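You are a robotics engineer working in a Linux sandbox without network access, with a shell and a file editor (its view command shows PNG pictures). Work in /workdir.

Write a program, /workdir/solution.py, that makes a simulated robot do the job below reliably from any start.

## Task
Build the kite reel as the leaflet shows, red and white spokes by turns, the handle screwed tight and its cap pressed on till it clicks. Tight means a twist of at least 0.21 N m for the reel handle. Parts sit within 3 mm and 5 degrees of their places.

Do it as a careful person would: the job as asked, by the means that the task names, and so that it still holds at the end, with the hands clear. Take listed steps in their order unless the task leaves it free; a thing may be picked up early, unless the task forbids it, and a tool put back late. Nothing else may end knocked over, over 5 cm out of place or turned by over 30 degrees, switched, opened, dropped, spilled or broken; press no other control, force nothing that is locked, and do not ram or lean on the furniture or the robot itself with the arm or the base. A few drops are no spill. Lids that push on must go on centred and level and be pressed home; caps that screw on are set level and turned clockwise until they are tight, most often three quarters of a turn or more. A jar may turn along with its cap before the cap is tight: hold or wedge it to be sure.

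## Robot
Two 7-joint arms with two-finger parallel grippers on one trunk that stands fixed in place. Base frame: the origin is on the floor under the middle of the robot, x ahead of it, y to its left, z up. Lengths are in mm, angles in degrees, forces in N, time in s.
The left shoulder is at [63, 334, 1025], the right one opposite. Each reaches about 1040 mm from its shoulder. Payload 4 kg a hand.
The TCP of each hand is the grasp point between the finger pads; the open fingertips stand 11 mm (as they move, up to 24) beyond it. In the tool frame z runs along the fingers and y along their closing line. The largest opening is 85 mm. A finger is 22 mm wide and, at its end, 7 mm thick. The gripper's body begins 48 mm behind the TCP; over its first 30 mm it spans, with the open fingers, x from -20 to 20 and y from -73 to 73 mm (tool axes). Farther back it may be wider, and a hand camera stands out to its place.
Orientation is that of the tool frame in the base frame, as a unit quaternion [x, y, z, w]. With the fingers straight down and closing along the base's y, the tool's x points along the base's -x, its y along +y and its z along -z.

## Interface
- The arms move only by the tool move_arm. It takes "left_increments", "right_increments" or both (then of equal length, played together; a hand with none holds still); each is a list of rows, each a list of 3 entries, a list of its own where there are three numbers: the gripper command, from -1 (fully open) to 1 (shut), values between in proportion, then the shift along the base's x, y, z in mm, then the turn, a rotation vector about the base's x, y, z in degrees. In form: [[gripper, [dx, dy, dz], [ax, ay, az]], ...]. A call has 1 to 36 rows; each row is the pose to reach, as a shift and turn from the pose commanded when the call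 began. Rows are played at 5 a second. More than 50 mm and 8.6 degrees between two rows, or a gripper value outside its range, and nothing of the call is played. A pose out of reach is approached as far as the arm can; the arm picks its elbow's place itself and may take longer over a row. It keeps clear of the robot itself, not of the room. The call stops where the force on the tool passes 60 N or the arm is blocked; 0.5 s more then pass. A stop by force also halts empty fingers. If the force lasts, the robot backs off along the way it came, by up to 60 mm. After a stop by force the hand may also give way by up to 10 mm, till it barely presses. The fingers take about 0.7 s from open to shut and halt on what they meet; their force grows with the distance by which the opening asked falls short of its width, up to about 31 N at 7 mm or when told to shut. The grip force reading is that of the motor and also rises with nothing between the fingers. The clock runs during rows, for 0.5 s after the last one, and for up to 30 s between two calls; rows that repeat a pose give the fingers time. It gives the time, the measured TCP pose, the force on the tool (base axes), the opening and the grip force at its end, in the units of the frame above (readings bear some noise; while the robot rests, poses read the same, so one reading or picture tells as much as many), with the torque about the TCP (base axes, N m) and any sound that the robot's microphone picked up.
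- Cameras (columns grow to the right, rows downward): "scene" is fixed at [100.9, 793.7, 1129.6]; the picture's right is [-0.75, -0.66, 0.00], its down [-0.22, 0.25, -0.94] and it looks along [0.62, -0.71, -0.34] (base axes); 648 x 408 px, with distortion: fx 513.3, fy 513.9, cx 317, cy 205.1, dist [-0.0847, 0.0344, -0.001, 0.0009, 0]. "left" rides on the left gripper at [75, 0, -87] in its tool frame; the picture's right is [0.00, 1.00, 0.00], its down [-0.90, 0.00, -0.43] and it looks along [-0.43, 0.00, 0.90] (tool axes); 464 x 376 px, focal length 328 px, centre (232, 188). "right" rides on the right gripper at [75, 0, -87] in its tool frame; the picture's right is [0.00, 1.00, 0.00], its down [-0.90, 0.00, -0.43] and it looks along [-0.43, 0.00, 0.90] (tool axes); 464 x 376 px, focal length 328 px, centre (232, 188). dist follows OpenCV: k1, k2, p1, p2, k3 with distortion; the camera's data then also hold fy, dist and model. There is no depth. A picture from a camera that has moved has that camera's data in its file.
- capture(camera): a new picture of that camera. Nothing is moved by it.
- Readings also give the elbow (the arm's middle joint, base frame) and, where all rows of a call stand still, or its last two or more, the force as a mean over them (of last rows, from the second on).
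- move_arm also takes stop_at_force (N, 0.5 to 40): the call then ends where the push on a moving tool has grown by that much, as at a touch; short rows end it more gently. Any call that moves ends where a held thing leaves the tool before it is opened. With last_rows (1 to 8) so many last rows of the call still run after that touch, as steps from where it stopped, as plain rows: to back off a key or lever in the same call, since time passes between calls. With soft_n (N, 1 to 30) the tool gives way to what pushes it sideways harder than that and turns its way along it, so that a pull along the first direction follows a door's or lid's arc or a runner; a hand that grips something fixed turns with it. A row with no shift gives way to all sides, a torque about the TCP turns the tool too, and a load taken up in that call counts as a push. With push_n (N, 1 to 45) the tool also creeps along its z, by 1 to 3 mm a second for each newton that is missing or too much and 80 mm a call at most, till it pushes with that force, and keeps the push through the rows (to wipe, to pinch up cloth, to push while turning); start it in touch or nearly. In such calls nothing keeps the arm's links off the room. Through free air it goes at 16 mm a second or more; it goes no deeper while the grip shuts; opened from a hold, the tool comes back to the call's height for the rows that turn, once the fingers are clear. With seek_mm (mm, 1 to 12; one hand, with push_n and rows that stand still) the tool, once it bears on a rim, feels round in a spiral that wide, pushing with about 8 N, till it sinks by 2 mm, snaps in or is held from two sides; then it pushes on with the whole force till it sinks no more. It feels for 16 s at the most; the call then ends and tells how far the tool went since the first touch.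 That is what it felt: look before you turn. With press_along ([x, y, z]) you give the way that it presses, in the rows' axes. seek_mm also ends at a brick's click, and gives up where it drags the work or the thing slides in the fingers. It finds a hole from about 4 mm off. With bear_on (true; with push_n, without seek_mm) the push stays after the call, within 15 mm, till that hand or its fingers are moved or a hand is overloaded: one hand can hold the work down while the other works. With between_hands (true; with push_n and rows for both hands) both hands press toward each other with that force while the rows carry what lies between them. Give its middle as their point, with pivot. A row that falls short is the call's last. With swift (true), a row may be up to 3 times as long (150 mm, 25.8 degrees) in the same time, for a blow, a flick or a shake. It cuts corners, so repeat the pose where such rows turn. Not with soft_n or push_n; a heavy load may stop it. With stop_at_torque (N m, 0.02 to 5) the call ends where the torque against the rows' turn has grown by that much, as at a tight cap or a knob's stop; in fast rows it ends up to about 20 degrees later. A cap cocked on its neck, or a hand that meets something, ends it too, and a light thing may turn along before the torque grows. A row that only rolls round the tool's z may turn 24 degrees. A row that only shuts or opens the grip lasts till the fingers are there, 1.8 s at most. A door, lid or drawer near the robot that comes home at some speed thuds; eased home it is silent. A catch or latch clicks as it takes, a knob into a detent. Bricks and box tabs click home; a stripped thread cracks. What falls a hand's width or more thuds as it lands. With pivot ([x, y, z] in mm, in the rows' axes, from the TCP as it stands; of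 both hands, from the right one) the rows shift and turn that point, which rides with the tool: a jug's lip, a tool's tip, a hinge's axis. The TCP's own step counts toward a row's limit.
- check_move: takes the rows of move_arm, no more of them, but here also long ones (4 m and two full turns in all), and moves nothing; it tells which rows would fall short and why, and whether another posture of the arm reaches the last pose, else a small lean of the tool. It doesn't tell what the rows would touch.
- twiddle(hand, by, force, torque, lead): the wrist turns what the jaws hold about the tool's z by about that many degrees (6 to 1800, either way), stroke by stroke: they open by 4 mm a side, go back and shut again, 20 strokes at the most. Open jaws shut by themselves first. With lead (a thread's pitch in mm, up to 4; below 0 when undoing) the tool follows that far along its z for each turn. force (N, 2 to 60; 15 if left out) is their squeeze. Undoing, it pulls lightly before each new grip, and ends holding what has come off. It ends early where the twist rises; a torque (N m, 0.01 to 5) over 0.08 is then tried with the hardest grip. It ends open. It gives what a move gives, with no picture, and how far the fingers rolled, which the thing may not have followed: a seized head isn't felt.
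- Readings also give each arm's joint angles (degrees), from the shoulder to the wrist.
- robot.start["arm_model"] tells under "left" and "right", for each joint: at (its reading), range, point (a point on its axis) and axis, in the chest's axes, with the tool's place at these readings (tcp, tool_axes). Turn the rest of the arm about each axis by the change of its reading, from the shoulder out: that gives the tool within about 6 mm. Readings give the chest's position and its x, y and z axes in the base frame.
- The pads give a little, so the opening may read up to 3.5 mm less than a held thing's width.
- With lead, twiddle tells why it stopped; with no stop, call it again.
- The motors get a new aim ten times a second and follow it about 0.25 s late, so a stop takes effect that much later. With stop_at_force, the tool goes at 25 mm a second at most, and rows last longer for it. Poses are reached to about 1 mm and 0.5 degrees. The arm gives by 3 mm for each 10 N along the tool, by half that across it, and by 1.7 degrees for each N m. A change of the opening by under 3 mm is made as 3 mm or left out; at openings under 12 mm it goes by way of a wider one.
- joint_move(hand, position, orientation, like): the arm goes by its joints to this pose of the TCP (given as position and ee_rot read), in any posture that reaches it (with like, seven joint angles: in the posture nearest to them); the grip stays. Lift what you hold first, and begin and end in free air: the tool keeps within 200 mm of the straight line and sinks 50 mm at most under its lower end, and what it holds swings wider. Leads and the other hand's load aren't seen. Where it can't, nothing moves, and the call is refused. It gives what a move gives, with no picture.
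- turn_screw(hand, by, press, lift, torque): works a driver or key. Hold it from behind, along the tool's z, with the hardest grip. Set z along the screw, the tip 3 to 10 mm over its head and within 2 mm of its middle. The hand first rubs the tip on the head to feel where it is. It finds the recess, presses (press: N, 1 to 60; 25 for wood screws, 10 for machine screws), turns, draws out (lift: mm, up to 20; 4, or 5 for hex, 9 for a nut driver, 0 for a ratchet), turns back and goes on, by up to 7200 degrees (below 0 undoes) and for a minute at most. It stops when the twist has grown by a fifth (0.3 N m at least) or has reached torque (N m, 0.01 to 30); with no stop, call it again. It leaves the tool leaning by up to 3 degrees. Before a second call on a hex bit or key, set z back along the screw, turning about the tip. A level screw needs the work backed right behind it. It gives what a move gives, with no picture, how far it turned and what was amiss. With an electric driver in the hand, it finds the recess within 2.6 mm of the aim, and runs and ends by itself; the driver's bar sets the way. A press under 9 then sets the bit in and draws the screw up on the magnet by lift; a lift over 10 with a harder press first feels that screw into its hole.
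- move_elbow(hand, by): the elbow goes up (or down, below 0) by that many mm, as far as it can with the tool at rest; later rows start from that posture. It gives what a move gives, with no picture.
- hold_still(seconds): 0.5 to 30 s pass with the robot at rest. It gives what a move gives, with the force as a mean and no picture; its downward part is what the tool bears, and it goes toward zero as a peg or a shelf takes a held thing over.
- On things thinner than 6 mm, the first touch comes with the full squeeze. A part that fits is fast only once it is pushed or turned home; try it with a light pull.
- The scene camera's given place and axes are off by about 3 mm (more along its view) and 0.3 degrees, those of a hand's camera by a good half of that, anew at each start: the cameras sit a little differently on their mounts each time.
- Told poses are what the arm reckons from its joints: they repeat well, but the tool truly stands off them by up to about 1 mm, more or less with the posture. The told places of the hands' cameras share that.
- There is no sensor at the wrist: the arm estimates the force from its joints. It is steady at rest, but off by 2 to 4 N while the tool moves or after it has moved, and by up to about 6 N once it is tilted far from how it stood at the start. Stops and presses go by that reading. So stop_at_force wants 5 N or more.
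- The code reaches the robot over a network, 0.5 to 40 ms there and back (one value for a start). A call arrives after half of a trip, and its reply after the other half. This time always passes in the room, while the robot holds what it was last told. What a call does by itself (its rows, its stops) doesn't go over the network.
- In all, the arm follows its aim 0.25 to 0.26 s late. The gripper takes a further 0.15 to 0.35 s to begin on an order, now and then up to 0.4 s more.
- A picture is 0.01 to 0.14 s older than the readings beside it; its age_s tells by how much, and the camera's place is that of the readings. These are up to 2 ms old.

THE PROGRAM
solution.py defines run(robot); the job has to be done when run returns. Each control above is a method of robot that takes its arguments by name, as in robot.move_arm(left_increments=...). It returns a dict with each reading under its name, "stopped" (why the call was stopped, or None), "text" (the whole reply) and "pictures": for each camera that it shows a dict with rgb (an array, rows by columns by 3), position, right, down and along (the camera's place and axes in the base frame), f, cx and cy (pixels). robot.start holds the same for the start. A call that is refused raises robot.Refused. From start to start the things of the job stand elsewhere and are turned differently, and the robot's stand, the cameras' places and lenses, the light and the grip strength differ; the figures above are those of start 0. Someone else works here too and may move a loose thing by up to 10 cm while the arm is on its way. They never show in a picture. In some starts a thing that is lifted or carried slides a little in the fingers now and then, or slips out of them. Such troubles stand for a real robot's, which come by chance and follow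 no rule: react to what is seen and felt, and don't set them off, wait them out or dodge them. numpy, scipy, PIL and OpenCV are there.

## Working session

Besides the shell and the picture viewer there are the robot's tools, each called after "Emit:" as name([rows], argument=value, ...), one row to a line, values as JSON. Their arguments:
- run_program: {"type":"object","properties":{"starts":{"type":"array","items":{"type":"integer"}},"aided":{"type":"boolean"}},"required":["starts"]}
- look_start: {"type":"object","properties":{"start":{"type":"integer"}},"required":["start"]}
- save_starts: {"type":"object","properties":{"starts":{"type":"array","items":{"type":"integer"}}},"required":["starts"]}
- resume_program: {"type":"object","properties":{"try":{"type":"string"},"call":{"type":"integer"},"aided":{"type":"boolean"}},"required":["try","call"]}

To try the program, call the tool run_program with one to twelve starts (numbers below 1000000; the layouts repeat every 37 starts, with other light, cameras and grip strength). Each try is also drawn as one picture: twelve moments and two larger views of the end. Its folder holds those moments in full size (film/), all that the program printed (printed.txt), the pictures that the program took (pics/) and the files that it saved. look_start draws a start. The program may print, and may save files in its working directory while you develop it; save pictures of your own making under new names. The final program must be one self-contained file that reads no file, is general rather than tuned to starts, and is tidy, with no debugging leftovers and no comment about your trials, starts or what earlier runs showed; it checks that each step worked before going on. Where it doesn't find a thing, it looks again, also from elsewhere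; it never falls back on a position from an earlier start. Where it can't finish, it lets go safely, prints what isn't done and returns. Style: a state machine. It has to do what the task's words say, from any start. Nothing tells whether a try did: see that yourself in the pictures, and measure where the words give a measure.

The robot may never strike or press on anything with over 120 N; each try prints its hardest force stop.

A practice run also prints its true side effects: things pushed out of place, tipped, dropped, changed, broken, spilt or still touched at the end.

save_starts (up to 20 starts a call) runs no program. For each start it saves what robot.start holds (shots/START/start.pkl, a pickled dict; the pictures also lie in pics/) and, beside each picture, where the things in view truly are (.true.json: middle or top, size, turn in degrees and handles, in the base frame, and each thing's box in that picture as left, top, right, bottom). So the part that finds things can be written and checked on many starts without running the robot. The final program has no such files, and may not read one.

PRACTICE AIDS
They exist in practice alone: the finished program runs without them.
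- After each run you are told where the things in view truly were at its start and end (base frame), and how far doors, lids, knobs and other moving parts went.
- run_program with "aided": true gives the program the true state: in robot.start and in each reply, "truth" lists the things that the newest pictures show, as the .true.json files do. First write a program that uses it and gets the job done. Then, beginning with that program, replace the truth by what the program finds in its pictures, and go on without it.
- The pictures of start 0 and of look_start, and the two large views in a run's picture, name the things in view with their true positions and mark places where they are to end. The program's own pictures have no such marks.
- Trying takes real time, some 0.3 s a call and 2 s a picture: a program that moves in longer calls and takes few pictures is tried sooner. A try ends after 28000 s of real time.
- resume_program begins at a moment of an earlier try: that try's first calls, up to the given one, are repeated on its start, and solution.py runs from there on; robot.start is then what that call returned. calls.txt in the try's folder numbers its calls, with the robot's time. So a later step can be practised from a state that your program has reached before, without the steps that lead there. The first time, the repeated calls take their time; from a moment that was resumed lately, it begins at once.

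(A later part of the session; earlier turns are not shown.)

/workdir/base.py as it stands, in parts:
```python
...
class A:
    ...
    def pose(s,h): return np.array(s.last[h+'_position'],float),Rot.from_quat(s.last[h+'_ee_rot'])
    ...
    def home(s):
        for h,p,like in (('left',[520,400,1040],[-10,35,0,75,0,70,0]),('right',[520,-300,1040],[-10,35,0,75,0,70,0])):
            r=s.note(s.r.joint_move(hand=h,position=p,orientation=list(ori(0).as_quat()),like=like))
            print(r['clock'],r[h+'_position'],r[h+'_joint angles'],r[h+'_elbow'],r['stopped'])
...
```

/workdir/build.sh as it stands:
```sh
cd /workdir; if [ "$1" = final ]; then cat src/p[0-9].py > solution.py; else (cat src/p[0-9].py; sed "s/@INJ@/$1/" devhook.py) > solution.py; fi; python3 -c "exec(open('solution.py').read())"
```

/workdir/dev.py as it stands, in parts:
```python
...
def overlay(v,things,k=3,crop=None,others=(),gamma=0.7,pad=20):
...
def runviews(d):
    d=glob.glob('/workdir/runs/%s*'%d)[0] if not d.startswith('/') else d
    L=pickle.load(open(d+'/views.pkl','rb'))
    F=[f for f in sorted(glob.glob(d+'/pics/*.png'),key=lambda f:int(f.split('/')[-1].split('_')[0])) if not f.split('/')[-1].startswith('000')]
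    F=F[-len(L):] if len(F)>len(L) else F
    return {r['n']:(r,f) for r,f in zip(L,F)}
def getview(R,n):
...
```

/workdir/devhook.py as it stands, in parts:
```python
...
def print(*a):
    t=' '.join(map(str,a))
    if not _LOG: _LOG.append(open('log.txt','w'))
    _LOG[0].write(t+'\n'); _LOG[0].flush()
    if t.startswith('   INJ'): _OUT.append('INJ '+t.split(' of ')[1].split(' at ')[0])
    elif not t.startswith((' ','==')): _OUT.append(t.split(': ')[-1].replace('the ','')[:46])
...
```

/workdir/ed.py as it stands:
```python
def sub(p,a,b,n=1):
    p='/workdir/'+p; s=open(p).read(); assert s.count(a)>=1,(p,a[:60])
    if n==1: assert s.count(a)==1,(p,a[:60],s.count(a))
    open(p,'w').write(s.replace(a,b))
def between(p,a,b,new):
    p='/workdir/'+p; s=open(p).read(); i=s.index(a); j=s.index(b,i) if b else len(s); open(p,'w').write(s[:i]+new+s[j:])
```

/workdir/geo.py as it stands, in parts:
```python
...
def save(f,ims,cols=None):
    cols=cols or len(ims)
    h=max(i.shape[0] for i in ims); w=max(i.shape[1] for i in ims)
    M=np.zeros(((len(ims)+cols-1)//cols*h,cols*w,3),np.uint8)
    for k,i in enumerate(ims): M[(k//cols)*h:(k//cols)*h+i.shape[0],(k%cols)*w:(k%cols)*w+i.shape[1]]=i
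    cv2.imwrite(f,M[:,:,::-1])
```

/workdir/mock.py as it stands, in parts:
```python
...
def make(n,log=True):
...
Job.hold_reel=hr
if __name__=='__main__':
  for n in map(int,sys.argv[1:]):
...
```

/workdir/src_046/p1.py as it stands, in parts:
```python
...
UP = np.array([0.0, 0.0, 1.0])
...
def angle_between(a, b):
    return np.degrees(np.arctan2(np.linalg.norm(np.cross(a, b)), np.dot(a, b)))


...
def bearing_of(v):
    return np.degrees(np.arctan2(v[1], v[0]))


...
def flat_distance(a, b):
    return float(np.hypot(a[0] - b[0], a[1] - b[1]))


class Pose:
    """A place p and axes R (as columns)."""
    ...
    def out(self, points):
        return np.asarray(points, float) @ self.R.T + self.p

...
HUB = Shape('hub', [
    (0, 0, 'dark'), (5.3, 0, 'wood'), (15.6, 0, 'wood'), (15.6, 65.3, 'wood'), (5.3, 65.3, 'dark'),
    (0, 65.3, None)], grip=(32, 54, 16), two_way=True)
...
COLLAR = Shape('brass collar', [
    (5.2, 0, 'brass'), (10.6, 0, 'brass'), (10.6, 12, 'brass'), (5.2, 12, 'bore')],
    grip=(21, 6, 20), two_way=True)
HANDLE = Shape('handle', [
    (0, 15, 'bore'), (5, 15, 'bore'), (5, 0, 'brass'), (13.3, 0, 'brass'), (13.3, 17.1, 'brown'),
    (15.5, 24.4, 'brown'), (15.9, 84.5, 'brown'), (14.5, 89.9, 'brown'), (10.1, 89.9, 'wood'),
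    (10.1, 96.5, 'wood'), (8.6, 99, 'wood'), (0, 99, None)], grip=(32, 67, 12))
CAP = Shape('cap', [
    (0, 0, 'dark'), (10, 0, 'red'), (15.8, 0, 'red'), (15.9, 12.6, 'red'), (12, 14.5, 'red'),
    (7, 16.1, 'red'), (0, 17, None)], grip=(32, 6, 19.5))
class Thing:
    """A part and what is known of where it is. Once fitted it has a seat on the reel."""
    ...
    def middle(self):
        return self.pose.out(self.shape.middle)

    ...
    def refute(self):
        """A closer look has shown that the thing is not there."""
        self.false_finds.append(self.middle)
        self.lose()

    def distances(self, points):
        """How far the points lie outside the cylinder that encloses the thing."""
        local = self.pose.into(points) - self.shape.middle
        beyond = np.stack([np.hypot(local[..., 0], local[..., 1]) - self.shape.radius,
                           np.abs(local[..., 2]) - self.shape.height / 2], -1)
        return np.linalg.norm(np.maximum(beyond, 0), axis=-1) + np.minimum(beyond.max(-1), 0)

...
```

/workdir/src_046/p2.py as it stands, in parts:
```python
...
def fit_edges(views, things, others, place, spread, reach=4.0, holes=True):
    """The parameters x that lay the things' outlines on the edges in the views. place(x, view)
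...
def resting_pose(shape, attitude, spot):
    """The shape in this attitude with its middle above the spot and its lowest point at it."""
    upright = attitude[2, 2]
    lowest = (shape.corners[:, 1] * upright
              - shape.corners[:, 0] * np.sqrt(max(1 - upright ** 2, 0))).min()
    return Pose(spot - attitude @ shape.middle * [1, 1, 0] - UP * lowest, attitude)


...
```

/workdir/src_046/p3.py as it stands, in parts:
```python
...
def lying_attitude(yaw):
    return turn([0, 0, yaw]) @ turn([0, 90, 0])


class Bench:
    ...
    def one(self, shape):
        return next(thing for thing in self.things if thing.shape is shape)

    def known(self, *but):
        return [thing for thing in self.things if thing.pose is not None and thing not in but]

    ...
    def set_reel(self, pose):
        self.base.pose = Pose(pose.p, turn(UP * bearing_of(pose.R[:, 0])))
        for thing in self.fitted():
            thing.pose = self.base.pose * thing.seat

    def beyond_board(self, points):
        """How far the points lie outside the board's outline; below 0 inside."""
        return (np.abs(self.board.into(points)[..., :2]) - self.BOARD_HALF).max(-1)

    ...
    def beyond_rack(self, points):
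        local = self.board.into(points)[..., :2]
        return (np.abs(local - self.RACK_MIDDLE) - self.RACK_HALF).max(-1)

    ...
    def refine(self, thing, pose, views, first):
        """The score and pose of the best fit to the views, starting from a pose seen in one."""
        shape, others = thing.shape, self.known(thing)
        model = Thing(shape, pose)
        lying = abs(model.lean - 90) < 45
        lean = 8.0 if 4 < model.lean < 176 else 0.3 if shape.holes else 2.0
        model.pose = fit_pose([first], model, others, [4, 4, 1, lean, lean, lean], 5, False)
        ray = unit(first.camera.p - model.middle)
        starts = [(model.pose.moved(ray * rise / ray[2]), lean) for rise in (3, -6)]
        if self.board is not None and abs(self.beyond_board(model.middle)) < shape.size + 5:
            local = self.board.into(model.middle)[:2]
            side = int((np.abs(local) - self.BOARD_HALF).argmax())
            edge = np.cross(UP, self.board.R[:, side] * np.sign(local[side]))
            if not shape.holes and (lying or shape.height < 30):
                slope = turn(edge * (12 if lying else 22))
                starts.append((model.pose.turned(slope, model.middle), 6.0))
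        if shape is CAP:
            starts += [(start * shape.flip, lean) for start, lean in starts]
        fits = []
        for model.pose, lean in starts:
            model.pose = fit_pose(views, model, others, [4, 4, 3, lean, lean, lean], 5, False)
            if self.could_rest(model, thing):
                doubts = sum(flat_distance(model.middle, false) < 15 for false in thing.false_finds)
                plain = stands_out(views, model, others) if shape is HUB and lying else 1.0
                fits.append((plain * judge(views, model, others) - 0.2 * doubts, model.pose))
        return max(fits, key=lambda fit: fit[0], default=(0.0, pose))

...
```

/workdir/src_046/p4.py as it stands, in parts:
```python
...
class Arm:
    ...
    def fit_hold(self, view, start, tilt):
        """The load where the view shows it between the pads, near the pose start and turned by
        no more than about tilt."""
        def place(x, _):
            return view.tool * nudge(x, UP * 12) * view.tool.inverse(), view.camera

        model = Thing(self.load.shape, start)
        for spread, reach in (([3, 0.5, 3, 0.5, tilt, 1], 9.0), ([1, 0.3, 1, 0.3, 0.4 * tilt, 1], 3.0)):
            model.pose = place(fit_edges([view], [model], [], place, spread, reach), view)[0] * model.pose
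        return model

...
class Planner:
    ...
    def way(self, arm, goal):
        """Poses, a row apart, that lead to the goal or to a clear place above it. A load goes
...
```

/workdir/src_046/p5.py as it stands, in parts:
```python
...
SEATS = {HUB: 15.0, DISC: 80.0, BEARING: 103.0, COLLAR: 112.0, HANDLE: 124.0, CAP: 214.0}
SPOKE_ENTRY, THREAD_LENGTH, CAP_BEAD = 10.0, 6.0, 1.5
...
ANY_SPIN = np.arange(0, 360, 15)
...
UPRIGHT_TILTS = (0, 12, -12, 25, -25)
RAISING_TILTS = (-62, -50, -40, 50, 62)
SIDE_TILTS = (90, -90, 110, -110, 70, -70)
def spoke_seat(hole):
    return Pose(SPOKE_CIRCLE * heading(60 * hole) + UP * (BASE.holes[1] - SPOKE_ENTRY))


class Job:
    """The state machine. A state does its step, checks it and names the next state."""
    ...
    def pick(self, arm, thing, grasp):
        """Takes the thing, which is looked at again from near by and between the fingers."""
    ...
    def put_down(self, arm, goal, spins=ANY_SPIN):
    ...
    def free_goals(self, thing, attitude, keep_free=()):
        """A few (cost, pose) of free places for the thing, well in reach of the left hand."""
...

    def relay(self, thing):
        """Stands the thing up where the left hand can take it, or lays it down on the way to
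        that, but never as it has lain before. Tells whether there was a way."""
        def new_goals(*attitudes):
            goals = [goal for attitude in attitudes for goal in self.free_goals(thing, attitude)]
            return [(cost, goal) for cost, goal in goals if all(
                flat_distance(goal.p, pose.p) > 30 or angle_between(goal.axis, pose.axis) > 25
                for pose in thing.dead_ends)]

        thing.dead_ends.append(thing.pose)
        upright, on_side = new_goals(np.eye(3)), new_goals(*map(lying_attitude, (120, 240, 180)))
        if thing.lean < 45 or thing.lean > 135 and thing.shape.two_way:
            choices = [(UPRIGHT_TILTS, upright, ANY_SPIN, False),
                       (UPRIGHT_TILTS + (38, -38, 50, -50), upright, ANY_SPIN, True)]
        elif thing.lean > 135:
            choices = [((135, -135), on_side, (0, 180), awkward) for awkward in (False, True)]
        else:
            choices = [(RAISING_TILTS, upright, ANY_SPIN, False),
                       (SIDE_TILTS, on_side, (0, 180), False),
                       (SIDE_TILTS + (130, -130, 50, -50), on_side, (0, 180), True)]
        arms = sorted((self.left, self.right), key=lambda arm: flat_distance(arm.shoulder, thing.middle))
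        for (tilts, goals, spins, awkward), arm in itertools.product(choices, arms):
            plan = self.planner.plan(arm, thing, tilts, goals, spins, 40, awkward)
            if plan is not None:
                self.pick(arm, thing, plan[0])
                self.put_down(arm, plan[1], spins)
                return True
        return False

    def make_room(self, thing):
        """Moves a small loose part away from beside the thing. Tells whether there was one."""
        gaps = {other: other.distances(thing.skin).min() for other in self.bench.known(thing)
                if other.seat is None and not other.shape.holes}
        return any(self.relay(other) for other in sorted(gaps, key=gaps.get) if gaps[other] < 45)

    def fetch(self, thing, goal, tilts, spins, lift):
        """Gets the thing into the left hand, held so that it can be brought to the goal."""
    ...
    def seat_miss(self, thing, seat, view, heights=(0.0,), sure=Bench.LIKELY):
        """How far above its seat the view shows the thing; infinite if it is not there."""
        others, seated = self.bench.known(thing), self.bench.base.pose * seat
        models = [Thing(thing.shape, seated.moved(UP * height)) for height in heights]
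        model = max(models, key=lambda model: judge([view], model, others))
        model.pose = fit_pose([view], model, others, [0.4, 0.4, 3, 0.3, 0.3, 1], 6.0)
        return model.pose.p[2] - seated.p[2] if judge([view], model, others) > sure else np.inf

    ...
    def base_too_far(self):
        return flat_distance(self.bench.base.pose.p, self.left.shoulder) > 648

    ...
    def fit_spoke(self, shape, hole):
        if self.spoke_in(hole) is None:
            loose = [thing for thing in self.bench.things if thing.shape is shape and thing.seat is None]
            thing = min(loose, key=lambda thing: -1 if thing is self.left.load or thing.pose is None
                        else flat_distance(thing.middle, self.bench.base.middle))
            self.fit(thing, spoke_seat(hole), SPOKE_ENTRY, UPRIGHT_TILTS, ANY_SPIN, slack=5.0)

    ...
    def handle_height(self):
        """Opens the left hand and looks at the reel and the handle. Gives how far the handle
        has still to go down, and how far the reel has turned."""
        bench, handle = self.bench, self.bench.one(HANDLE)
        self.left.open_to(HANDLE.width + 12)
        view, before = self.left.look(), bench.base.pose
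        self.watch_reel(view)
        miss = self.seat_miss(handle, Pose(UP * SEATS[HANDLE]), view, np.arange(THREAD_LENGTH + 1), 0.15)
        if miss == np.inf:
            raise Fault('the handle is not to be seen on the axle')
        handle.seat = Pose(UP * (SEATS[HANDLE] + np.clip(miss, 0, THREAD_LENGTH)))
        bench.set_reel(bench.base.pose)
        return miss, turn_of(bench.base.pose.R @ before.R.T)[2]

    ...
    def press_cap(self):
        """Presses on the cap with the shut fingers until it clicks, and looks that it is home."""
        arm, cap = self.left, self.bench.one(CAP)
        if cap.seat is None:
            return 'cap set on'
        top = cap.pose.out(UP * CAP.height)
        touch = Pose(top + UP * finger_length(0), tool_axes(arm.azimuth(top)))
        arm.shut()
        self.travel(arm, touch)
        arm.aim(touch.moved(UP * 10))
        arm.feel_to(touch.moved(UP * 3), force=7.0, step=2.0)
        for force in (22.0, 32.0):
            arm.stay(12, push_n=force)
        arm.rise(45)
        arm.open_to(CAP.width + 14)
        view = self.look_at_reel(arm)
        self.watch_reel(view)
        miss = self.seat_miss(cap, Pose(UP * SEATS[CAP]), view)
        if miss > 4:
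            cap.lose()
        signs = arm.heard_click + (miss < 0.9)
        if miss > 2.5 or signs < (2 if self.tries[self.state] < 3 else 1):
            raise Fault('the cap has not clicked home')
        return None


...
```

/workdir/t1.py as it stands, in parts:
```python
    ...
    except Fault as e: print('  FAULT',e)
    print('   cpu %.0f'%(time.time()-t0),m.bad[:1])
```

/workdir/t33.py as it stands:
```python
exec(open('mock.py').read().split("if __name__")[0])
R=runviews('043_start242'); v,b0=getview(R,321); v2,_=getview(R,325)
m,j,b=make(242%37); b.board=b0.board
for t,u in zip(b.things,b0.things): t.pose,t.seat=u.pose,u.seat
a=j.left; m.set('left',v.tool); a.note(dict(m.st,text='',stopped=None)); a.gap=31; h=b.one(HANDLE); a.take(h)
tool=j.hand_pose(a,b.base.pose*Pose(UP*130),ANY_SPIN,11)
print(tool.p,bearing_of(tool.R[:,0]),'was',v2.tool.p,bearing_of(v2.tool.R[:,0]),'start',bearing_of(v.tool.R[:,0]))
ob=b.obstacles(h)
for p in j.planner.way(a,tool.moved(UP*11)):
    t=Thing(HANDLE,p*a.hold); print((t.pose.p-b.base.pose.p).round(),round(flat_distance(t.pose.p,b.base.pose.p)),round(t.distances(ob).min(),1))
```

```bash
cd /workdir; tail -22 runs/046_start260/log.txt | cut -c1-150; python3 -c "
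import numpy as np; print(True+(np.float64(0.1)<0.9))"; grep -v "joint_move\|travel\|follow_reel True" runs/046_start255/log.txt | cut -c1-170 | sed -n '/red spoke 1/,/white spoke 1/p' | head -120
```

```text
   #407 follow_reel True 0.84 [642.4 131.5 743.6] -2.0 [642.4 131.5 812.1]
   #407 seat_miss cap 0.91 -0.3
== cap pressed home #407 t=707 real=1683
      #415 ['heard: snap']
   #415 stay {'push_n': 22.0} [642.5 130.8 998.5] F [-4.7  0.9 21.3]
   #416 stay {'push_n': 32.0} [642.7 130.8 998.5] F [-5.8  0.9 31.6]
   #420 follow_reel True 0.86 [643.  131.4 743.8] -2.0 [643.  131.4 812.3]
   #420 seat_miss cap 0.91 -0.2
cap pressed home: the cap has not clicked home
== cap pressed home #420 t=726 real=1724
   #428 stay {'push_n': 22.0} [643.1 131.9 998.9] F [-1.8  1.7 21.7]
   #429 stay {'push_n': 32.0} [643.3 131.8 998.8] F [-4.9  1.8 32.1]
   #433 follow_reel True 0.84 [643.  131.4 743.6] -2.0 [643.  131.4 812.1]
   #433 seat_miss cap 0.92 -0.3
cap pressed home: the cap has not clicked home
== cap pressed home #433 t=746 real=1774
   #439 stay {'push_n': 22.0} [642.8 131.5 998.7] F [-3.2  1.6 22.6]
   #440 stay {'push_n': 32.0} [642.9 131.4 998.6] F [-5.3  2.3 33. ]
   #444 follow_reel True 0.82 [643.2 131.2 743.7] -2.1 [643.2 131.2 812.2]
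   #444 seat_miss cap 0.91 -0.2
the kite reel is built
end #446 t=771 real=1821
True
== red spoke 1 #77 t=147 real=352
   #84 pick left red spoke at [648.8 295.6 820.6] tilt 0 J7 7 gap 17.2 hold [-0.7  0.  76.9] [648.3 296.  786. ]
   #87 measure_hold judge 0.33 -> 0.33 turn 0.0 hold [-0.7 -0.  76.9] [690.2 148.4 813.9]
   #91 insert depth -0.6 F [-0.2  2.4  4. ]
   #94 seat_miss red spoke 0.79 -0.6
== red spoke 2 #94 t=173 real=413
   #102 pick left red spoke at [648.  343.1 821.7] tilt 0 J7 -71 gap 17.2 hold [-0.1  0.  78.4] [648.2 343.2 785.6]
   #107 measure_hold judge 0.24 -> 0.24 turn 0.0 hold [-0.1  0.  78.4] [582.9 162.4 813.6]
   #111 insert depth 2.1 F [-1.8  1.3  9.2]
   #114 seat_miss red spoke 0.72 -0.5
== red spoke 3 #114 t=200 real=479
   #123 pick left red spoke at [646.8 488.1 820.7] tilt 0 J7 -54 gap 17.2 hold [-0.5  0.  77.1] [646.2 487.6 785.9]
red spoke 3: the red spoke has slid to the fingertips
   #129 measure_hold judge 0.06 -> 0.28 turn 21.3 hold [-33.7   0.2  90.4] [705.4 142.8 829.7]
== red spoke 3 #129 t=222 real=529
   #132 measure_hold judge 0.08 -> 0.12 turn 0.8 hold [-32.9  -0.4  92.3] [727.  255.8 800.6]
   #136 put_down [725.4 255.  843. ] [726.6 255.7 744. ]
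   #139 follow red spoke 0.11 [727.9 255.  786.2]
   #139 spot red spoke [712.1 252.2 752.9]
red spoke 3: the red spoke was not where it had been seen
== red spoke 3 #141 t=242 real=582
   #146 spot red spoke lost
   #146 study red spoke lost
   #151 spot red spoke lost
   #172 spot red spoke lost
   #190 spot red spoke lost
   #209 spot red spoke lost
   #212 seat_miss red spoke 0.01 inf
   #214 seat_miss red spoke 0.01 inf
red spoke 3: the red spoke was not found
== red spoke 3 #214 t=396 real=868
   #216 seat_miss red spoke 0.01 inf
   #218 seat_miss red spoke 0.01 inf
   #223 spot red spoke [715.1 252.  752.9]
   #228 study red spoke [714.5 251.9 752.9]
   #235 pick left red spoke at [733.6 260.3 768.1] tilt 0 J7 -44 gap 18.0 hold [-64.2  -0.   15.4] [713.5 251.5 752.9]
   #240 measure_hold judge 0.45 -> 0.71 turn 0.3 hold [-65.2   0.8  14.8] [726.3 316.6 769.3]
   #244 put_down [715.1 295.9 768.1] [747.2 352.3 752.9]
   #251 spot red spoke [731.7 310.9 752.9]
   #251 study red spoke [731.7 310.9 752.9]
   #259 pick left red spoke at [742.1 329.9 769.3] tilt 0 J7 -68 gap 17.2 hold [-65.    0.   16.1] [730.6 310.4 752.9]
   #264 measure_hold judge 0.57 -> 0.74 turn 0.4 hold [-66.1   0.7  16.3] [725.5 317.3 769. ]
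   #268 put_down [714.2 295.  769.3] [747.2 352.3 752.9]
   #275 study red spoke [726.  315.2 752.9]
   #283 pick left red spoke at [735.5 333.  768.5] tilt 0 J7 -62 gap 17.2 hold [-64.1   0.   15.7] [724.4 314.2 752.9]
   #287 measure_hold judge 0.46 -> 0.72 turn 0.3 hold [-65.6   0.4  16.3] [727.2 314.9 768.5]
   #291 put_down [713.7 336.4 768.2] [747.2 279.1 752.9]
   #298 study red spoke [725.3 317.2 752.9]
   #306 pick left red spoke at [734.9 300.5 769.1] tilt 0 J7 45 gap 17.6 hold [-63.6   0.   16.2] [724.1 318.8 752.9]
   #311 measure_hold judge 0.31 -> 0.68 turn 0.1 hold [-63.5   0.9  16.5] [725.6 364.1 768.7]
   #315 put_down [714.  380.8 768.8] [746.7 327.1 752.9]
   #321 study red spoke [724.5 363.6 752.9]
   #329 pick left red spoke at [733.7 346.4 768.1] tilt 0 J7 49 gap 17.2 hold [-63.4   0.   15.2] [723.3 364.8 752.9]
   #332 measure_hold judge 0.70 -> 0.70 turn 0.0 hold [-63.4   0.   15.2] [725.9 363.1 768.4]
   #336 put_down [715.1 345.3 768.2] [746.7 400.3 752.9]
   #343 study red spoke [725.9 364.1 752.9]
   #351 pick left red spoke at [709.7 336.7 770.6] tilt 28 J7 -83 gap 17.2 hold [56.6  0.  50.6] [725.3 364.2 752.9]
   #356 measure_hold judge 0.34 -> 0.79 turn 0.3 hold [53.8  0.7 52.5] [724.4 414.7 804.4]
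   #360 put_down [725.3 390.3 817. ] [725.2 411.7 744. ]
red spoke 3: the red spoke could not be brought into reach
== red spoke 3 #362 t=608 real=1308
   #370 pick left red spoke at [725.2 409.4 821.1] tilt 0 J7 4 gap 17.2 hold [-0.2  0.  77.6] [725.1 409.5 785.8]
   #374 measure_hold judge 0.46 -> 0.46 turn 0.0 hold [-0.2  0.  77.6] [625.   63.6 812.9]
   #378 insert depth -0.8 F [0.3 2.  2.5]
   #381 seat_miss red spoke 0.78 -0.8
== white spoke 1 #381 t=638 real=1376
```

```bash
cd /workdir && grep -n "def runviews" -A32 dev.py; cat t28.py; grep -v "joint_move\|travel\|follow_reel True" runs/046_start257/log.txt | cut -c1-170 | sed -n '/handle set on/,/handle run down/p' | head -50;  grep -v "joint_move\|travel" runs/046_start264/log.txt | cut -c1-170 | grep -B6 -A8 "not to be seen"
```

```text
59:def runviews(d):
60-    d=glob.glob('/workdir/runs/%s*'%d)[0] if not d.startswith('/') else d
61-    L=pickle.load(open(d+'/views.pkl','rb'))
62-    F=[f for f in sorted(glob.glob(d+'/pics/*.png'),key=lambda f:int(f.split('/')[-1].split('_')[0])) if not f.split('/')[-1].startswith('000')]
63-    F=F[-len(L):] if len(F)>len(L) else F
64-    return {r['n']:(r,f) for r,f in zip(L,F)}
65-def getview(R,n):
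66-    r,f=R[n]
67-    p=json.load(open(f[:-4]+'.json')); p['rgb']=cv2.imread(f)[:,:,::-1].copy()
68-    v=View(p,r['side'],Pose(*r['tool']),r['gap'],Pose(*r['mount'])); v.raw=p['rgb']; v.balance(r.get('gains',np.ones(3)))
69-    b=Bench(); b.board=r['board'] and Pose(*r['board'])
70-    for t,q in zip(b.things,r['things']): t.pose=q and Pose(*q)
71-    for t,s in zip(b.things,r['seats']):
72-        if s: t.seat=b.base.pose.inverse()*t.pose
73-    v.rec=r
74-    return v,b
from dev import *
run=sys.argv[1]; ns=[int(a) for a in sys.argv[2:]]
R=runviews(run); ims=[]
for n in ns:
    n=min(R,key=lambda k:abs(k-n))
    v,b=getview(R,n)
    im=overlay(v,[t for t in b.known()],k=1,gamma=0.8); im=cv2.resize(im,None,fx=1.3,fy=1.3)
    cv2.putText(im,str(n),(10,30),0,1,(255,255,0),2); ims.append(im)
save('v/a.png',ims,3)
== handle set on #266 t=430 real=977
   #271 study handle [ 689.2 -443.9  750.9]
   #278 pick right handle at [ 666.1 -446.1  761.4] tilt 28 J7 -92 gap 31.4 hold [59.   0.  42.9] [ 688.7 -443.8  750.9]
   #286 measure_hold judge 0.68 -> 0.68 turn 0.0 hold [59.  -0.  42.9] [561.9 -13.7 826.2]
   #290 put_down [567.3 -22.9 816.5] [562.1 -13.8 744. ]
   #290 study handle [562.1 -13.7 793.5]
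   #301 pick left handle at [561.6 -11.9 823.1] tilt 0 J7 -33 gap 31.4 hold [ 0.4  0.  79.2] [562.  -12.1 793.4]
handle set on: the handle has slid to the fingertips
   #304 measure_hold judge 0.12 -> 0.61 turn 2.2 hold [  2.    3.3 116. ] [606.9  45.5 896.4]
== handle set on #304 t=498 real=1116
   #306 measure_hold judge 0.66 -> 0.66 turn 0.0 hold [  2.    3.3 116. ] [562.3  -2.2 825.8]
   #310 put_down [560.8  -2.2 859. ] [562.1  -1.8 744. ]
   #310 study handle [562.3  -2.  793.5]
   #317 pick left handle at [562.3  -1.7 823. ] tilt 0 J7 -33 gap 30.7 hold [ 0.3  0.  79. ] [562.6  -1.9 793.5]
   #320 measure_hold judge 0.32 -> 0.32 turn 0.0 hold [ 0.3  0.  79. ] [635.9 132.8 958. ]
   #324 insert depth 0.1 F [-1.  -0.9  1.7]
   #327 seat_miss handle 0.64 0.1
== handle run down #327 t=533 real=1190
== disc with axle #43 t=90 real=201
== hub #43 t=90 real=201
   #43 study hub [725.5 386.2 776.7]
   #51 pick left hub at [725.5 386.  814.5] tilt 0 J7 -17 gap 29.5 hold [ 0.8  0.  69.5] [726.1 386.1 777.6]
   #55 measure_hold judge 0.35 -> 0.81 turn 0.5 hold [-1.5 -0.1 70.1] [641.7 113.8 932.8]
   #55 follow_reel False 0.01 [644.5 114.  744. ] -29.2 [644.5 114.  812.5]
hub: the reel is not to be seen
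   #65 follow_reel True 0.86 [738.4 108.3 743.4] -29.6 [738.4 108.3 811.9]
== hub #65 t=132 real=310
== disc with axle #65 t=132 real=310
   #68 measure_hold judge 0.75 -> 0.75 turn 0.0 hold [-1.5 -0.1 70.1] [549.7 493.9 800.3]
   #72 put_down [552.  495.1 814.2] [549.6 494.  744. ]
   #82 pick left disc with axle at [735.4 107.6 843. ] tilt 12 J7 -29 gap 9.7 hold [-18.9   0.   97. ] [736.7 107.5 812.7]
   #85 measure_hold judge 0.70 -> 0.70 turn 0.0 hold [-18.9   0.   97. ] [628.1 122.8 820.9]
   #89 put_down [628.1 123.6 842.9] [628.7 123.4 744. ]
```

```bash
cd /workdir && cat > t31.py <<'E'
from dev import *
R=runviews('046_start255'); print([n for n in R if 130<n<232])
ims=[]
for n in (139,143,146,220,223,228):
    n=min(R,key=lambda k:abs(k-n)); v,b=getview(R,n)
    sp=[t for t in b.known() if t.shape is RED_SPOKE and t.seat is None]
    print(n,[(t.middle,t.pose.axis) for t in sp])
    im=overlay(v,sp,k=1,gamma=0.8); cv2.putText(im,str(n),(10,30),0,1,(255,255,0),2); ims.append(im)
save('v/a.png',ims,3)
E
python3 t31.py
```

```text
[132, 139, 144, 146, 149, 151, 157, 159, 161, 167, 169, 171, 176, 178, 180, 185, 187, 189, 194, 196, 198, 204, 206, 208, 212, 214, 216, 218, 221, 223, 226, 228, 231]
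139 [(array([727.9 , 254.99, 786.25]), array([ 0., -0.,  1.]))]
144 [(array([712.09, 252.2 , 752.9 ]), array([0.92, 0.4 , 0.  ]))]
146 [(array([712.09, 252.2 , 752.9 ]), array([0.92, 0.4 , 0.  ]))]
221 []
223 []
228 [(array([715.13, 252.01, 752.9 ]), array([ 0.91,  0.41, -0.  ]))]
```

View /workdir/v/a.png

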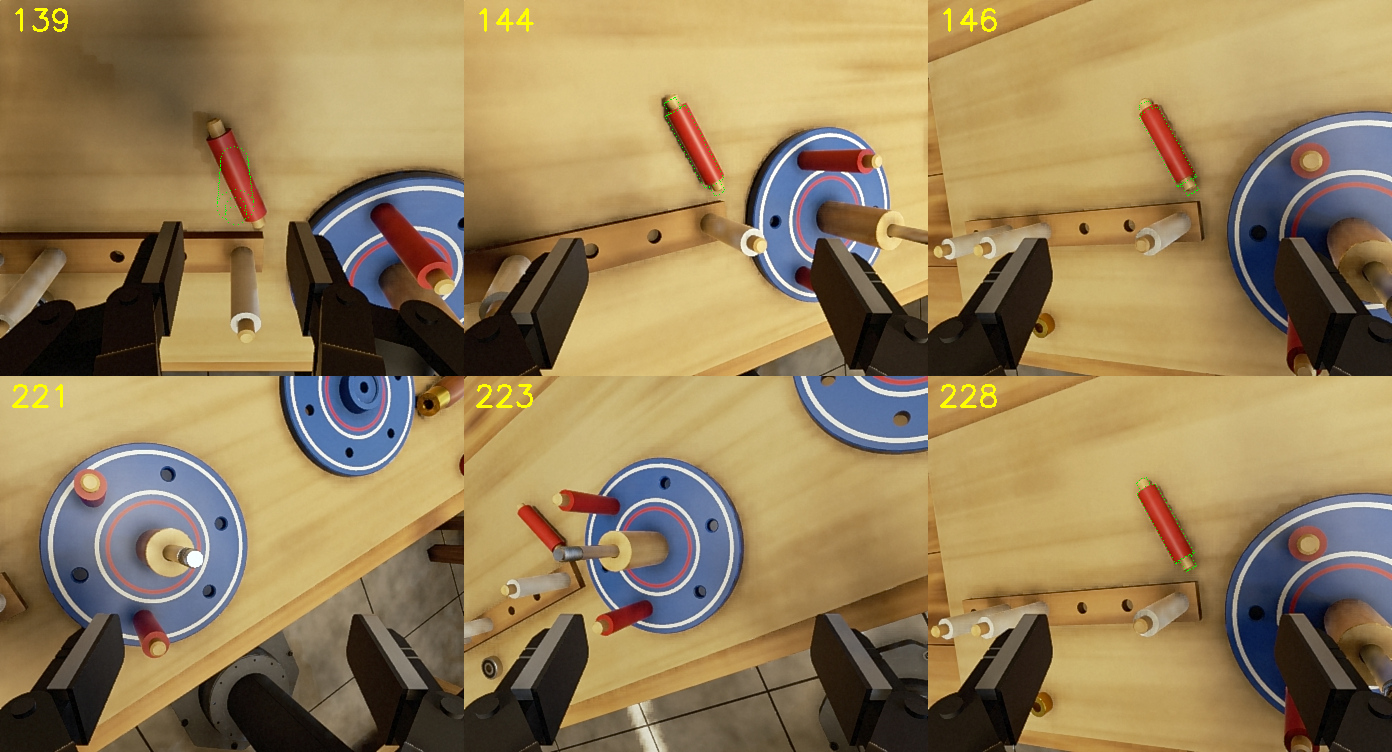

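```bash
cd /workdir && python3 - <<'E'
from ed import *
sub('src/p5.py',"        signs = arm.heard_click + (miss < 0.9)\n        if miss > 2.5 or signs < (2 if self.tries[self.state] < 3 else 1):\n",
"        enough = all if self.tries[self.state] < 3 else any\n        if miss > 2.5 or not enough([arm.heard_click, miss < 0.9]):\n")
sub('src/p5.py','''        """Presses on the cap with the shut fingers until it clicks, and looks that it is home."""''',
'''        """Presses on the cap with the shut fingers. It has to be heard to click and seen to be
        down; after three presses one of the two will do."""''')
sub('src/p1.py',"        self.false_finds.append(self.middle)\n","        self.false_finds.append(self.pose)\n")
sub('src/p1.py',"    def distances(self, points):",'''    def lies_like(self, pose, within):
        """Whether the thing is about where and how this pose would have it."""
        apart = angle_between(self.pose.axis, pose.axis)
        return (flat_distance(self.middle, pose.out(self.shape.middle)) < within
                and (apart < 25 or apart > 155 and self.shape.two_way))

    def distances(self, points):''')
sub('src/p3.py',"sum(flat_distance(model.middle, false) < 15 for false in thing.false_finds)","sum(model.lies_like(false, 15) for false in thing.false_finds)")
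between('src/p5.py',"    def relay(self, thing):","    def make_room(",'''    def relay_choices(self, thing):
        """(tilts, goals, spins, awkward) for moving the thing, the best first. The goals stand
        it up, or lay it down on the way to that, but never as it has lain before."""
        def new_goals(*attitudes):
            goals = [goal for attitude in attitudes for goal in self.free_goals(thing, attitude)]
            return [(cost, goal) for cost, goal in goals if not any(
                Thing(thing.shape, goal).lies_like(pose, 30) for pose in thing.dead_ends)]

        def can_be_raised(pose):
            present, thing.pose = thing.pose, pose
            can = any(self.planner.plan(arm, thing, RAISING_TILTS, upright, ANY_SPIN, 40)
                      for arm in (self.left, self.right))
            thing.pose = present
            return can

        upright = new_goals(np.eye(3))
        if thing.lean < 45 or thing.lean > 135 and thing.shape.two_way:
            yield UPRIGHT_TILTS, upright, ANY_SPIN, False
            yield UPRIGHT_TILTS + (38, -38, 50, -50), upright, ANY_SPIN, True
            return
        if thing.lean < 135:
            yield RAISING_TILTS, upright, ANY_SPIN, False
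        on_side = [(cost + 60 * (not can_be_raised(goal)), goal)
                   for cost, goal in new_goals(*map(lying_attitude, (120, 240, 180, 90, 270)))]
        tilts = SIDE_TILTS if thing.lean < 135 else (135, -135)
        yield tilts, on_side, (0, 180), False
        yield tilts + (130, -130, 50, -50) * (tilts is SIDE_TILTS), on_side, (0, 180), True

    def relay(self, thing):
        """Moves the thing toward where and how the left hand can take it. Tells whether there
        was a way."""
        thing.dead_ends.append(thing.pose)
        arms = sorted((self.left, self.right),
                      key=lambda arm: flat_distance(arm.shoulder, thing.middle))
        for tilts, goals, spins, awkward in self.relay_choices(thing):
            for arm in arms:
                plan = self.planner.plan(arm, thing, tilts, goals, spins, 40, awkward)
                if plan is not None:
                    self.pick(arm, thing, plan[0])
                    self.put_down(arm, plan[1], spins)
                    return True
        return False

''')
sub('src/p5.py',"""            loose = [thing for thing in self.bench.things if thing.shape is shape and thing.seat is None]
""","""            loose = [thing for thing in self.bench.things
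                     if thing.shape is shape and thing.seat is None]
""")
sub('src/p5.py',"""        miss = self.seat_miss(handle, Pose(UP * SEATS[HANDLE]), view, np.arange(THREAD_LENGTH + 1), 0.15)
""","""        heights = np.arange(THREAD_LENGTH + 1)
        miss = self.seat_miss(handle, Pose(UP * SEATS[HANDLE]), view, heights, 0.15)
""")
sub('src/p4.py',"""            model.pose = place(fit_edges([view], [model], [], place, spread, reach), view)[0] * model.pose
""","""            x = fit_edges([view], [model], [], place, spread, reach)
            model.pose = place(x, view)[0] * model.pose
""")
E
sh build.sh; cat > t32.py <<'E'
# a part lies at random; count the picks needed to get it into its seat (kinematic)
exec(open('mock.py').read().split("if __name__")[0])
import io,contextlib
if len(sys.argv)>3 and sys.argv[3]=='old':
    src=open('src_046/p5.py').read(); a=src.index("    def relay(self"); b_=src.index("    def make_room(")
    exec("class O:\n"+src[a:b_]); Job.relay=O.relay
name=sys.argv[1]; shape={'spoke':RED_SPOKE,'hub':HUB,'handle':HANDLE,'cap':CAP,'collar':COLLAR}[name]
rng=np.random.default_rng(5); out=[]; t00=time.time()
for rep in range(int(sys.argv[2])):
    n=int(rng.integers(37)); m,j,b=make(n); m.log=[]
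    if j.base_too_far(): b.set_reel(Pose([638,120,744],b.base.pose.R))
    th=b.one(shape)
    for _ in range(500):
        p=np.array([rng.uniform(520,850),rng.uniform(-100,500),744]); t=Thing(shape,resting_pose(shape,lying_attitude(rng.uniform(0,360)),p))
        if b.beyond_board(p)<-25 and b.beyond_rack(t.skin).min()>1 and min(t.distances(o.skin).min() for o in b.known(th))>1: break
    th.pose=t.pose; start=(th.middle[:2].round(),round(bearing_of(th.pose.axis)))
    seat={'spoke':spoke_seat(0),'hub':Pose(UP*24),'handle':Pose(UP*130),'cap':Pose(UP*218),'collar':Pose(UP*112)}[name]
    tilts={'handle':(0,12),'cap':UPRIGHT_TILTS+RAISING_TILTS,'collar':UPRIGHT_TILTS+RAISING_TILTS}.get(name,UPRIGHT_TILTS)
    t0=time.time(); res='ok'
    for k in range(3):
        try: j.fetch(th,b.base.pose*seat,tilts,ANY_SPIN,25); res='ok'; break
        except Fault as f:
            res=str(f)
            if th.pose is None: break
    out.append(len(m.log) if res=='ok' else 99)
    if out[-1]>3: print(n,start,len(m.log),res,' '.join(m.log),'%.0fs'%(time.time()-t0),flush=True)
print(name,collections.Counter(out),'cpu %.0f'%(time.time()-t00))
E
(timeout 560 python3 t32.py spoke 50 > /tmp/a.txt 2>&1 & timeout 560 python3 t32.py spoke 50 old > /tmp/b.txt 2>&1; wait); cat /tmp/a.txt; echo OLD; cat /tmp/b.txt
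```

```text
0 (array([682., 269.]), 89) 4 ok l:spoke(0) l:spoke(12) l:spoke(28) l:spoke(0) 20s
spoke Counter({2: 33, 3: 16, 4: 1}) cpu 181
OLD
34 (array([755., 268.]), -21) 9 ok l:spoke(20) l:spoke(0) l:spoke(0) l:spoke(0) l:spoke(0) l:spoke(0) l:spoke(0) l:spoke(28) l:spoke(0) 11s
12 (array([716., 342.]), -180) 15 ok l:spoke(0) l:spoke(20) l:spoke(20) l:spoke(20) l:spoke(20) l:spoke(20) l:spoke(20) l:spoke(0) l:spoke(0) l:spoke(20) l:spoke(0) l:spoke(0) l:spoke(0) l:spoke(40) l:spoke(0) 25s
27 (array([745., 371.]), -21) 11 ok l:spoke(0) l:spoke(0) l:spoke(0) l:spoke(0) l:spoke(0) l:spoke(0) l:spoke(0) l:spoke(0) l:spoke(0) l:spoke(28) l:spoke(0) 14s
15 (array([792.,  38.]), -46) 7 ok l:spoke(20) l:spoke(0) l:spoke(0) l:spoke(0) l:spoke(0) l:spoke(40) l:spoke(0) 11s
18 (array([695., 186.]), -60) 6 ok l:spoke(20) l:spoke(20) l:spoke(20) l:spoke(20) l:spoke(40) l:spoke(0) 8s
0 (array([682., 269.]), 89) 6 ok l:spoke(0) l:spoke(12) l:spoke(0) l:spoke(0) l:spoke(28) l:spoke(0) 10s
20 (array([766., 473.]), 106) 15 ok l:spoke(20) l:spoke(0) l:spoke(0) l:spoke(0) l:spoke(0) l:spoke(0) l:spoke(0) l:spoke(0) l:spoke(0) l:spoke(0) l:spoke(0) l:spoke(0) l:spoke(0) l:spoke(28) l:spoke(0) 17s
19 (array([780., 101.]), 159) 5 ok l:spoke(20) l:spoke(20) l:spoke(20) l:spoke(50) l:spoke(0) 6s
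9 (array([737.,  14.]), 134) 5 ok l:spoke(20) l:spoke(20) l:spoke(20) l:spoke(50) l:spoke(0) 7s
34 (array([708., 243.]), 101) 7 ok l:spoke(0) l:spoke(0) l:spoke(20) l:spoke(20) l:spoke(20) l:spoke(50) l:spoke(0) 9s
36 (array([712., 251.]), 32) 7 ok l:spoke(0) l:spoke(0) l:spoke(20) l:spoke(20) l:spoke(20) l:spoke(50) l:spoke(0) 9s
spoke Counter({2: 33, 3: 6, 7: 3, 15: 2, 6: 2, 5: 2, 9: 1, 11: 1}) cpu 210
```

```bash
cd /workdir && ( (timeout 280 python3 t32.py hub 40; timeout 280 python3 t32.py cap 25) > /tmp/a.txt 2>&1 & (timeout 400 python3 t32.py handle 40; timeout 160 python3 t32.py collar 20) > /tmp/b.txt 2>&1; wait); cat /tmp/a.txt /tmp/b.txt | cut -c1-200
```

```text
28 (array([753., 105.]), -63) 4 ok l:hub(20) r:hub(28) r>[ 47. -51.  95. -47.] l:hub(0) 8s
hub Counter({2: 21, 3: 18, 4: 1}) cpu 133
34 (array([755., 268.]), -21) 4 ok l:handle(20) r:handle(28)[  94.   47.   38. -113.] r>[ 54. -51.  93. -44.] l:handle(0) 6s
34 (array([825.,  96.]), -4) 4 ok l:handle(20) r:handle(28)[  94.   47.   38. -113.] r>[ 54. -51.  93. -44.] l:handle(0) 6s
19 (array([748., 318.]), 2) 4 ok l:handle(0) r:handle(28)[ 110.   77.   18. -114.] r>[59. 54. 88. 44.] l:handle(0) 7s
1 (array([792.,  38.]), -46) 4 ok l:handle(20) r:handle(28)[  94.   47.   38. -112.] r>[ 54. -51.  93. -44.] l:handle(0) 5s
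36 (array([748.,  50.]), 24) 4 ok l:handle(20) r:handle(28)[  94.   47.   38. -112.] r>[ 53. -51.  93. -45.] l:handle(0) 5s
11 (array([ 578., -100.]), 22) 5 ok r:handle(0)[75. -0. 52.  3.] r>[ 79.  -0.  48. -58.] r:handle(28)[ 53. -20.  82. 140.] r>[ 55. -51.  92. -44.] l:handle(0) 5s
19 (array([780., 101.]), 159) 4 ok l:handle(20) r:handle(28)[110. -77.  19. 114.] r>[59. 54. 88. 44.] l:handle(0) 6s
13 (array([779., -92.]), 0) 4 ok r:handle(20)[ 49. -10.  46.  27.] r>[ 39.  17.  57. -53.] l:handle(28) l:handle(0) 8s
34 (array([708., 243.]), 101) 4 ok l:handle(0) r:handle(28)[  94.   47.   38. -113.] r>[ 54. -51.  93. -44.] l:handle(0) 8s
handle Counter({3: 16, 2: 15, 4: 8, 5: 1}) cpu 158
collar Counter({1: 11, 2: 6, 3: 3}) cpu 153
```

```bash
cd /workdir && sed -e 's/rng.uniform(520,850),rng.uniform(-100,500),744/rng.uniform(860,960),rng.uniform(-100,560),735/' -e 's/b.beyond_board(p)<-25 and/b.beyond_board(t.skin).min()>0 and/' t32.py > t33.py; ( (timeout 500 python3 t33.py spoke 40) > /tmp/a.txt 2>&1 & (timeout 150 python3 t32.py cap 6;  timeout 400 python3 mock.py 1 6 8 13 17 25 28 31 32) > /tmp/b.txt 2>&1; wait); cat /tmp/a.txt /tmp/b.txt | cut -c1-200
```

```text
24 (array([941., 240.]), 103) 0 no way to take the red spoke  8s
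9 (array([950., 457.]), 141) 0 no way to take the red spoke  8s
35 (array([928., 474.]), 82) 0 no way to take the red spoke  6s
28 (array([892.,  -2.]), -109) 0 no way to take the red spoke  10s
20 (array([928., 206.]), 80) 0 no way to take the red spoke  8s
26 (array([908., 533.]), 114) 0 no way to take the red spoke  6s
15 (array([953., 510.]), 118) 0 no way to take the red spoke  10s
14 (array([959.,  24.]), -64) 0 no way to take the red spoke  7s
7 (array([939., 163.]), -146) 0 no way to take the red spoke  9s
12 (array([934., 231.]), -111) 0 no way to take the red spoke  8s
0 (array([933., 253.]), 114) 0 no way to take the red spoke  9s
14 (array([865., -89.]), 89) 0 no way to take the red spoke  8s
9 (array([946.,   8.]), -112) 0 no way to take the red spoke  8s
spoke Counter({2: 20, 99: 13, 3: 7}) cpu 190
cap Counter({1: 3, 2: 3}) cpu 52
the kite reel is built
1 t=494 cpu=20 [638. 118. 744.] l:disc(12) r:handle(0)[ 56.  -0.  63. -40.] r>[ 80.  -0.  48. -88.] r:handle(28)[ 74. -31.  61. 125.] r>[61. 54. 88. 43.] rhold98[60. 56. 67. 67.] r:cap(0) r>[77. -0. 4
the kite reel is built
6 t=509 cpu=22 [631. 118. 744.] l:BASE(0) r:handle(0)[71. -0. 54. 23.] r>[ 83.  -0.  46. -88.] r:handle(28)[ 77. -32.  59. 126.] r>[59. 54. 88. 44.] rhold99[62. 56. 67. 65.] r:cap(0) r>[ 76.  -0.  50.
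the kite reel is built
8 t=483 cpu=18 [638. 120. 744.] l:disc(12) r:handle(0)[ 54.  -0.  64. -42.] r>[ 80.  -0.  48. -88.] r:handle(28)[ 74. -31.  61. 125.] r>[61. 54. 88. 43.] rhold98[60. 56. 67. 67.] l:cap(12)
the kite reel is built
13 t=487 cpu=15 [633. 112. 744.] l:handle(40) rhold98[63. 56. 66. 65.] r:cap(0) r>[79. -0. 48. 32.]
the kite reel is built
17 t=492 cpu=21 [638. 120. 744.] l:disc(12) r:handle(0)[62. -0. 59.  9.] r>[ 80.  -0.  48. -88.] r:handle(28)[ 74. -31.  61. 125.] r>[61. 54. 88. 43.] rhold98[61. 56. 67. 67.] r:cap(0) r>[77. -0. 49. 
the kite reel is built
25 t=476 cpu=20 [647. 171. 744.] l:BASE(0) l:hub(12) r:handle(0)[ 44.  -0.  69. -66.] r>[ 69.  -0.  54. -86.] r:handle(28)[ 61. -29.  68. 122.] r>[46. 56. 90. 52.] rhold101[48. 54. 70. 74.] l:cap(25)
the kite reel is built
28 t=495 cpu=19 [596.  44. 744.] l:BASE(0) l:disc(12) r:handle(28)[ 75. -38.  46. 100.] r>[ 54. -70.  69. -58.] rhold105[65. 52. 75. 58.] r:cap(12) r>[  30.  -12.   71. -111.]
the kite reel is built
31 t=486 cpu=19 [637. 122. 744.] r:handle(0)[81. -0. 48. -6.] r>[ 84.  -0.  45. -30.] r:handle(28)[ 111.   81.   18. -117.] r>[58. 54. 88. 44.] rhold98[60. 56. 67. 67.] r:cap(0) r>[75. -0. 51. 32.]
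the kite reel is built
32 t=500 cpu=20 [638. 120. 744.] l:disc(12) r:handle(20)[107.  26.  12. 139.] r>[ 77. -24.  55. -62.] r:handle(28)[ 74. -31.  61. 125.] r>[61. 54. 88. 43.] rhold98[61. 56. 67. 67.] r:cap(0) r>[77. -0.
```

```bash
cd /workdir && sh build.sh && rm -rf src_047 && cp -r src src_047
```

```text
(no output)
```

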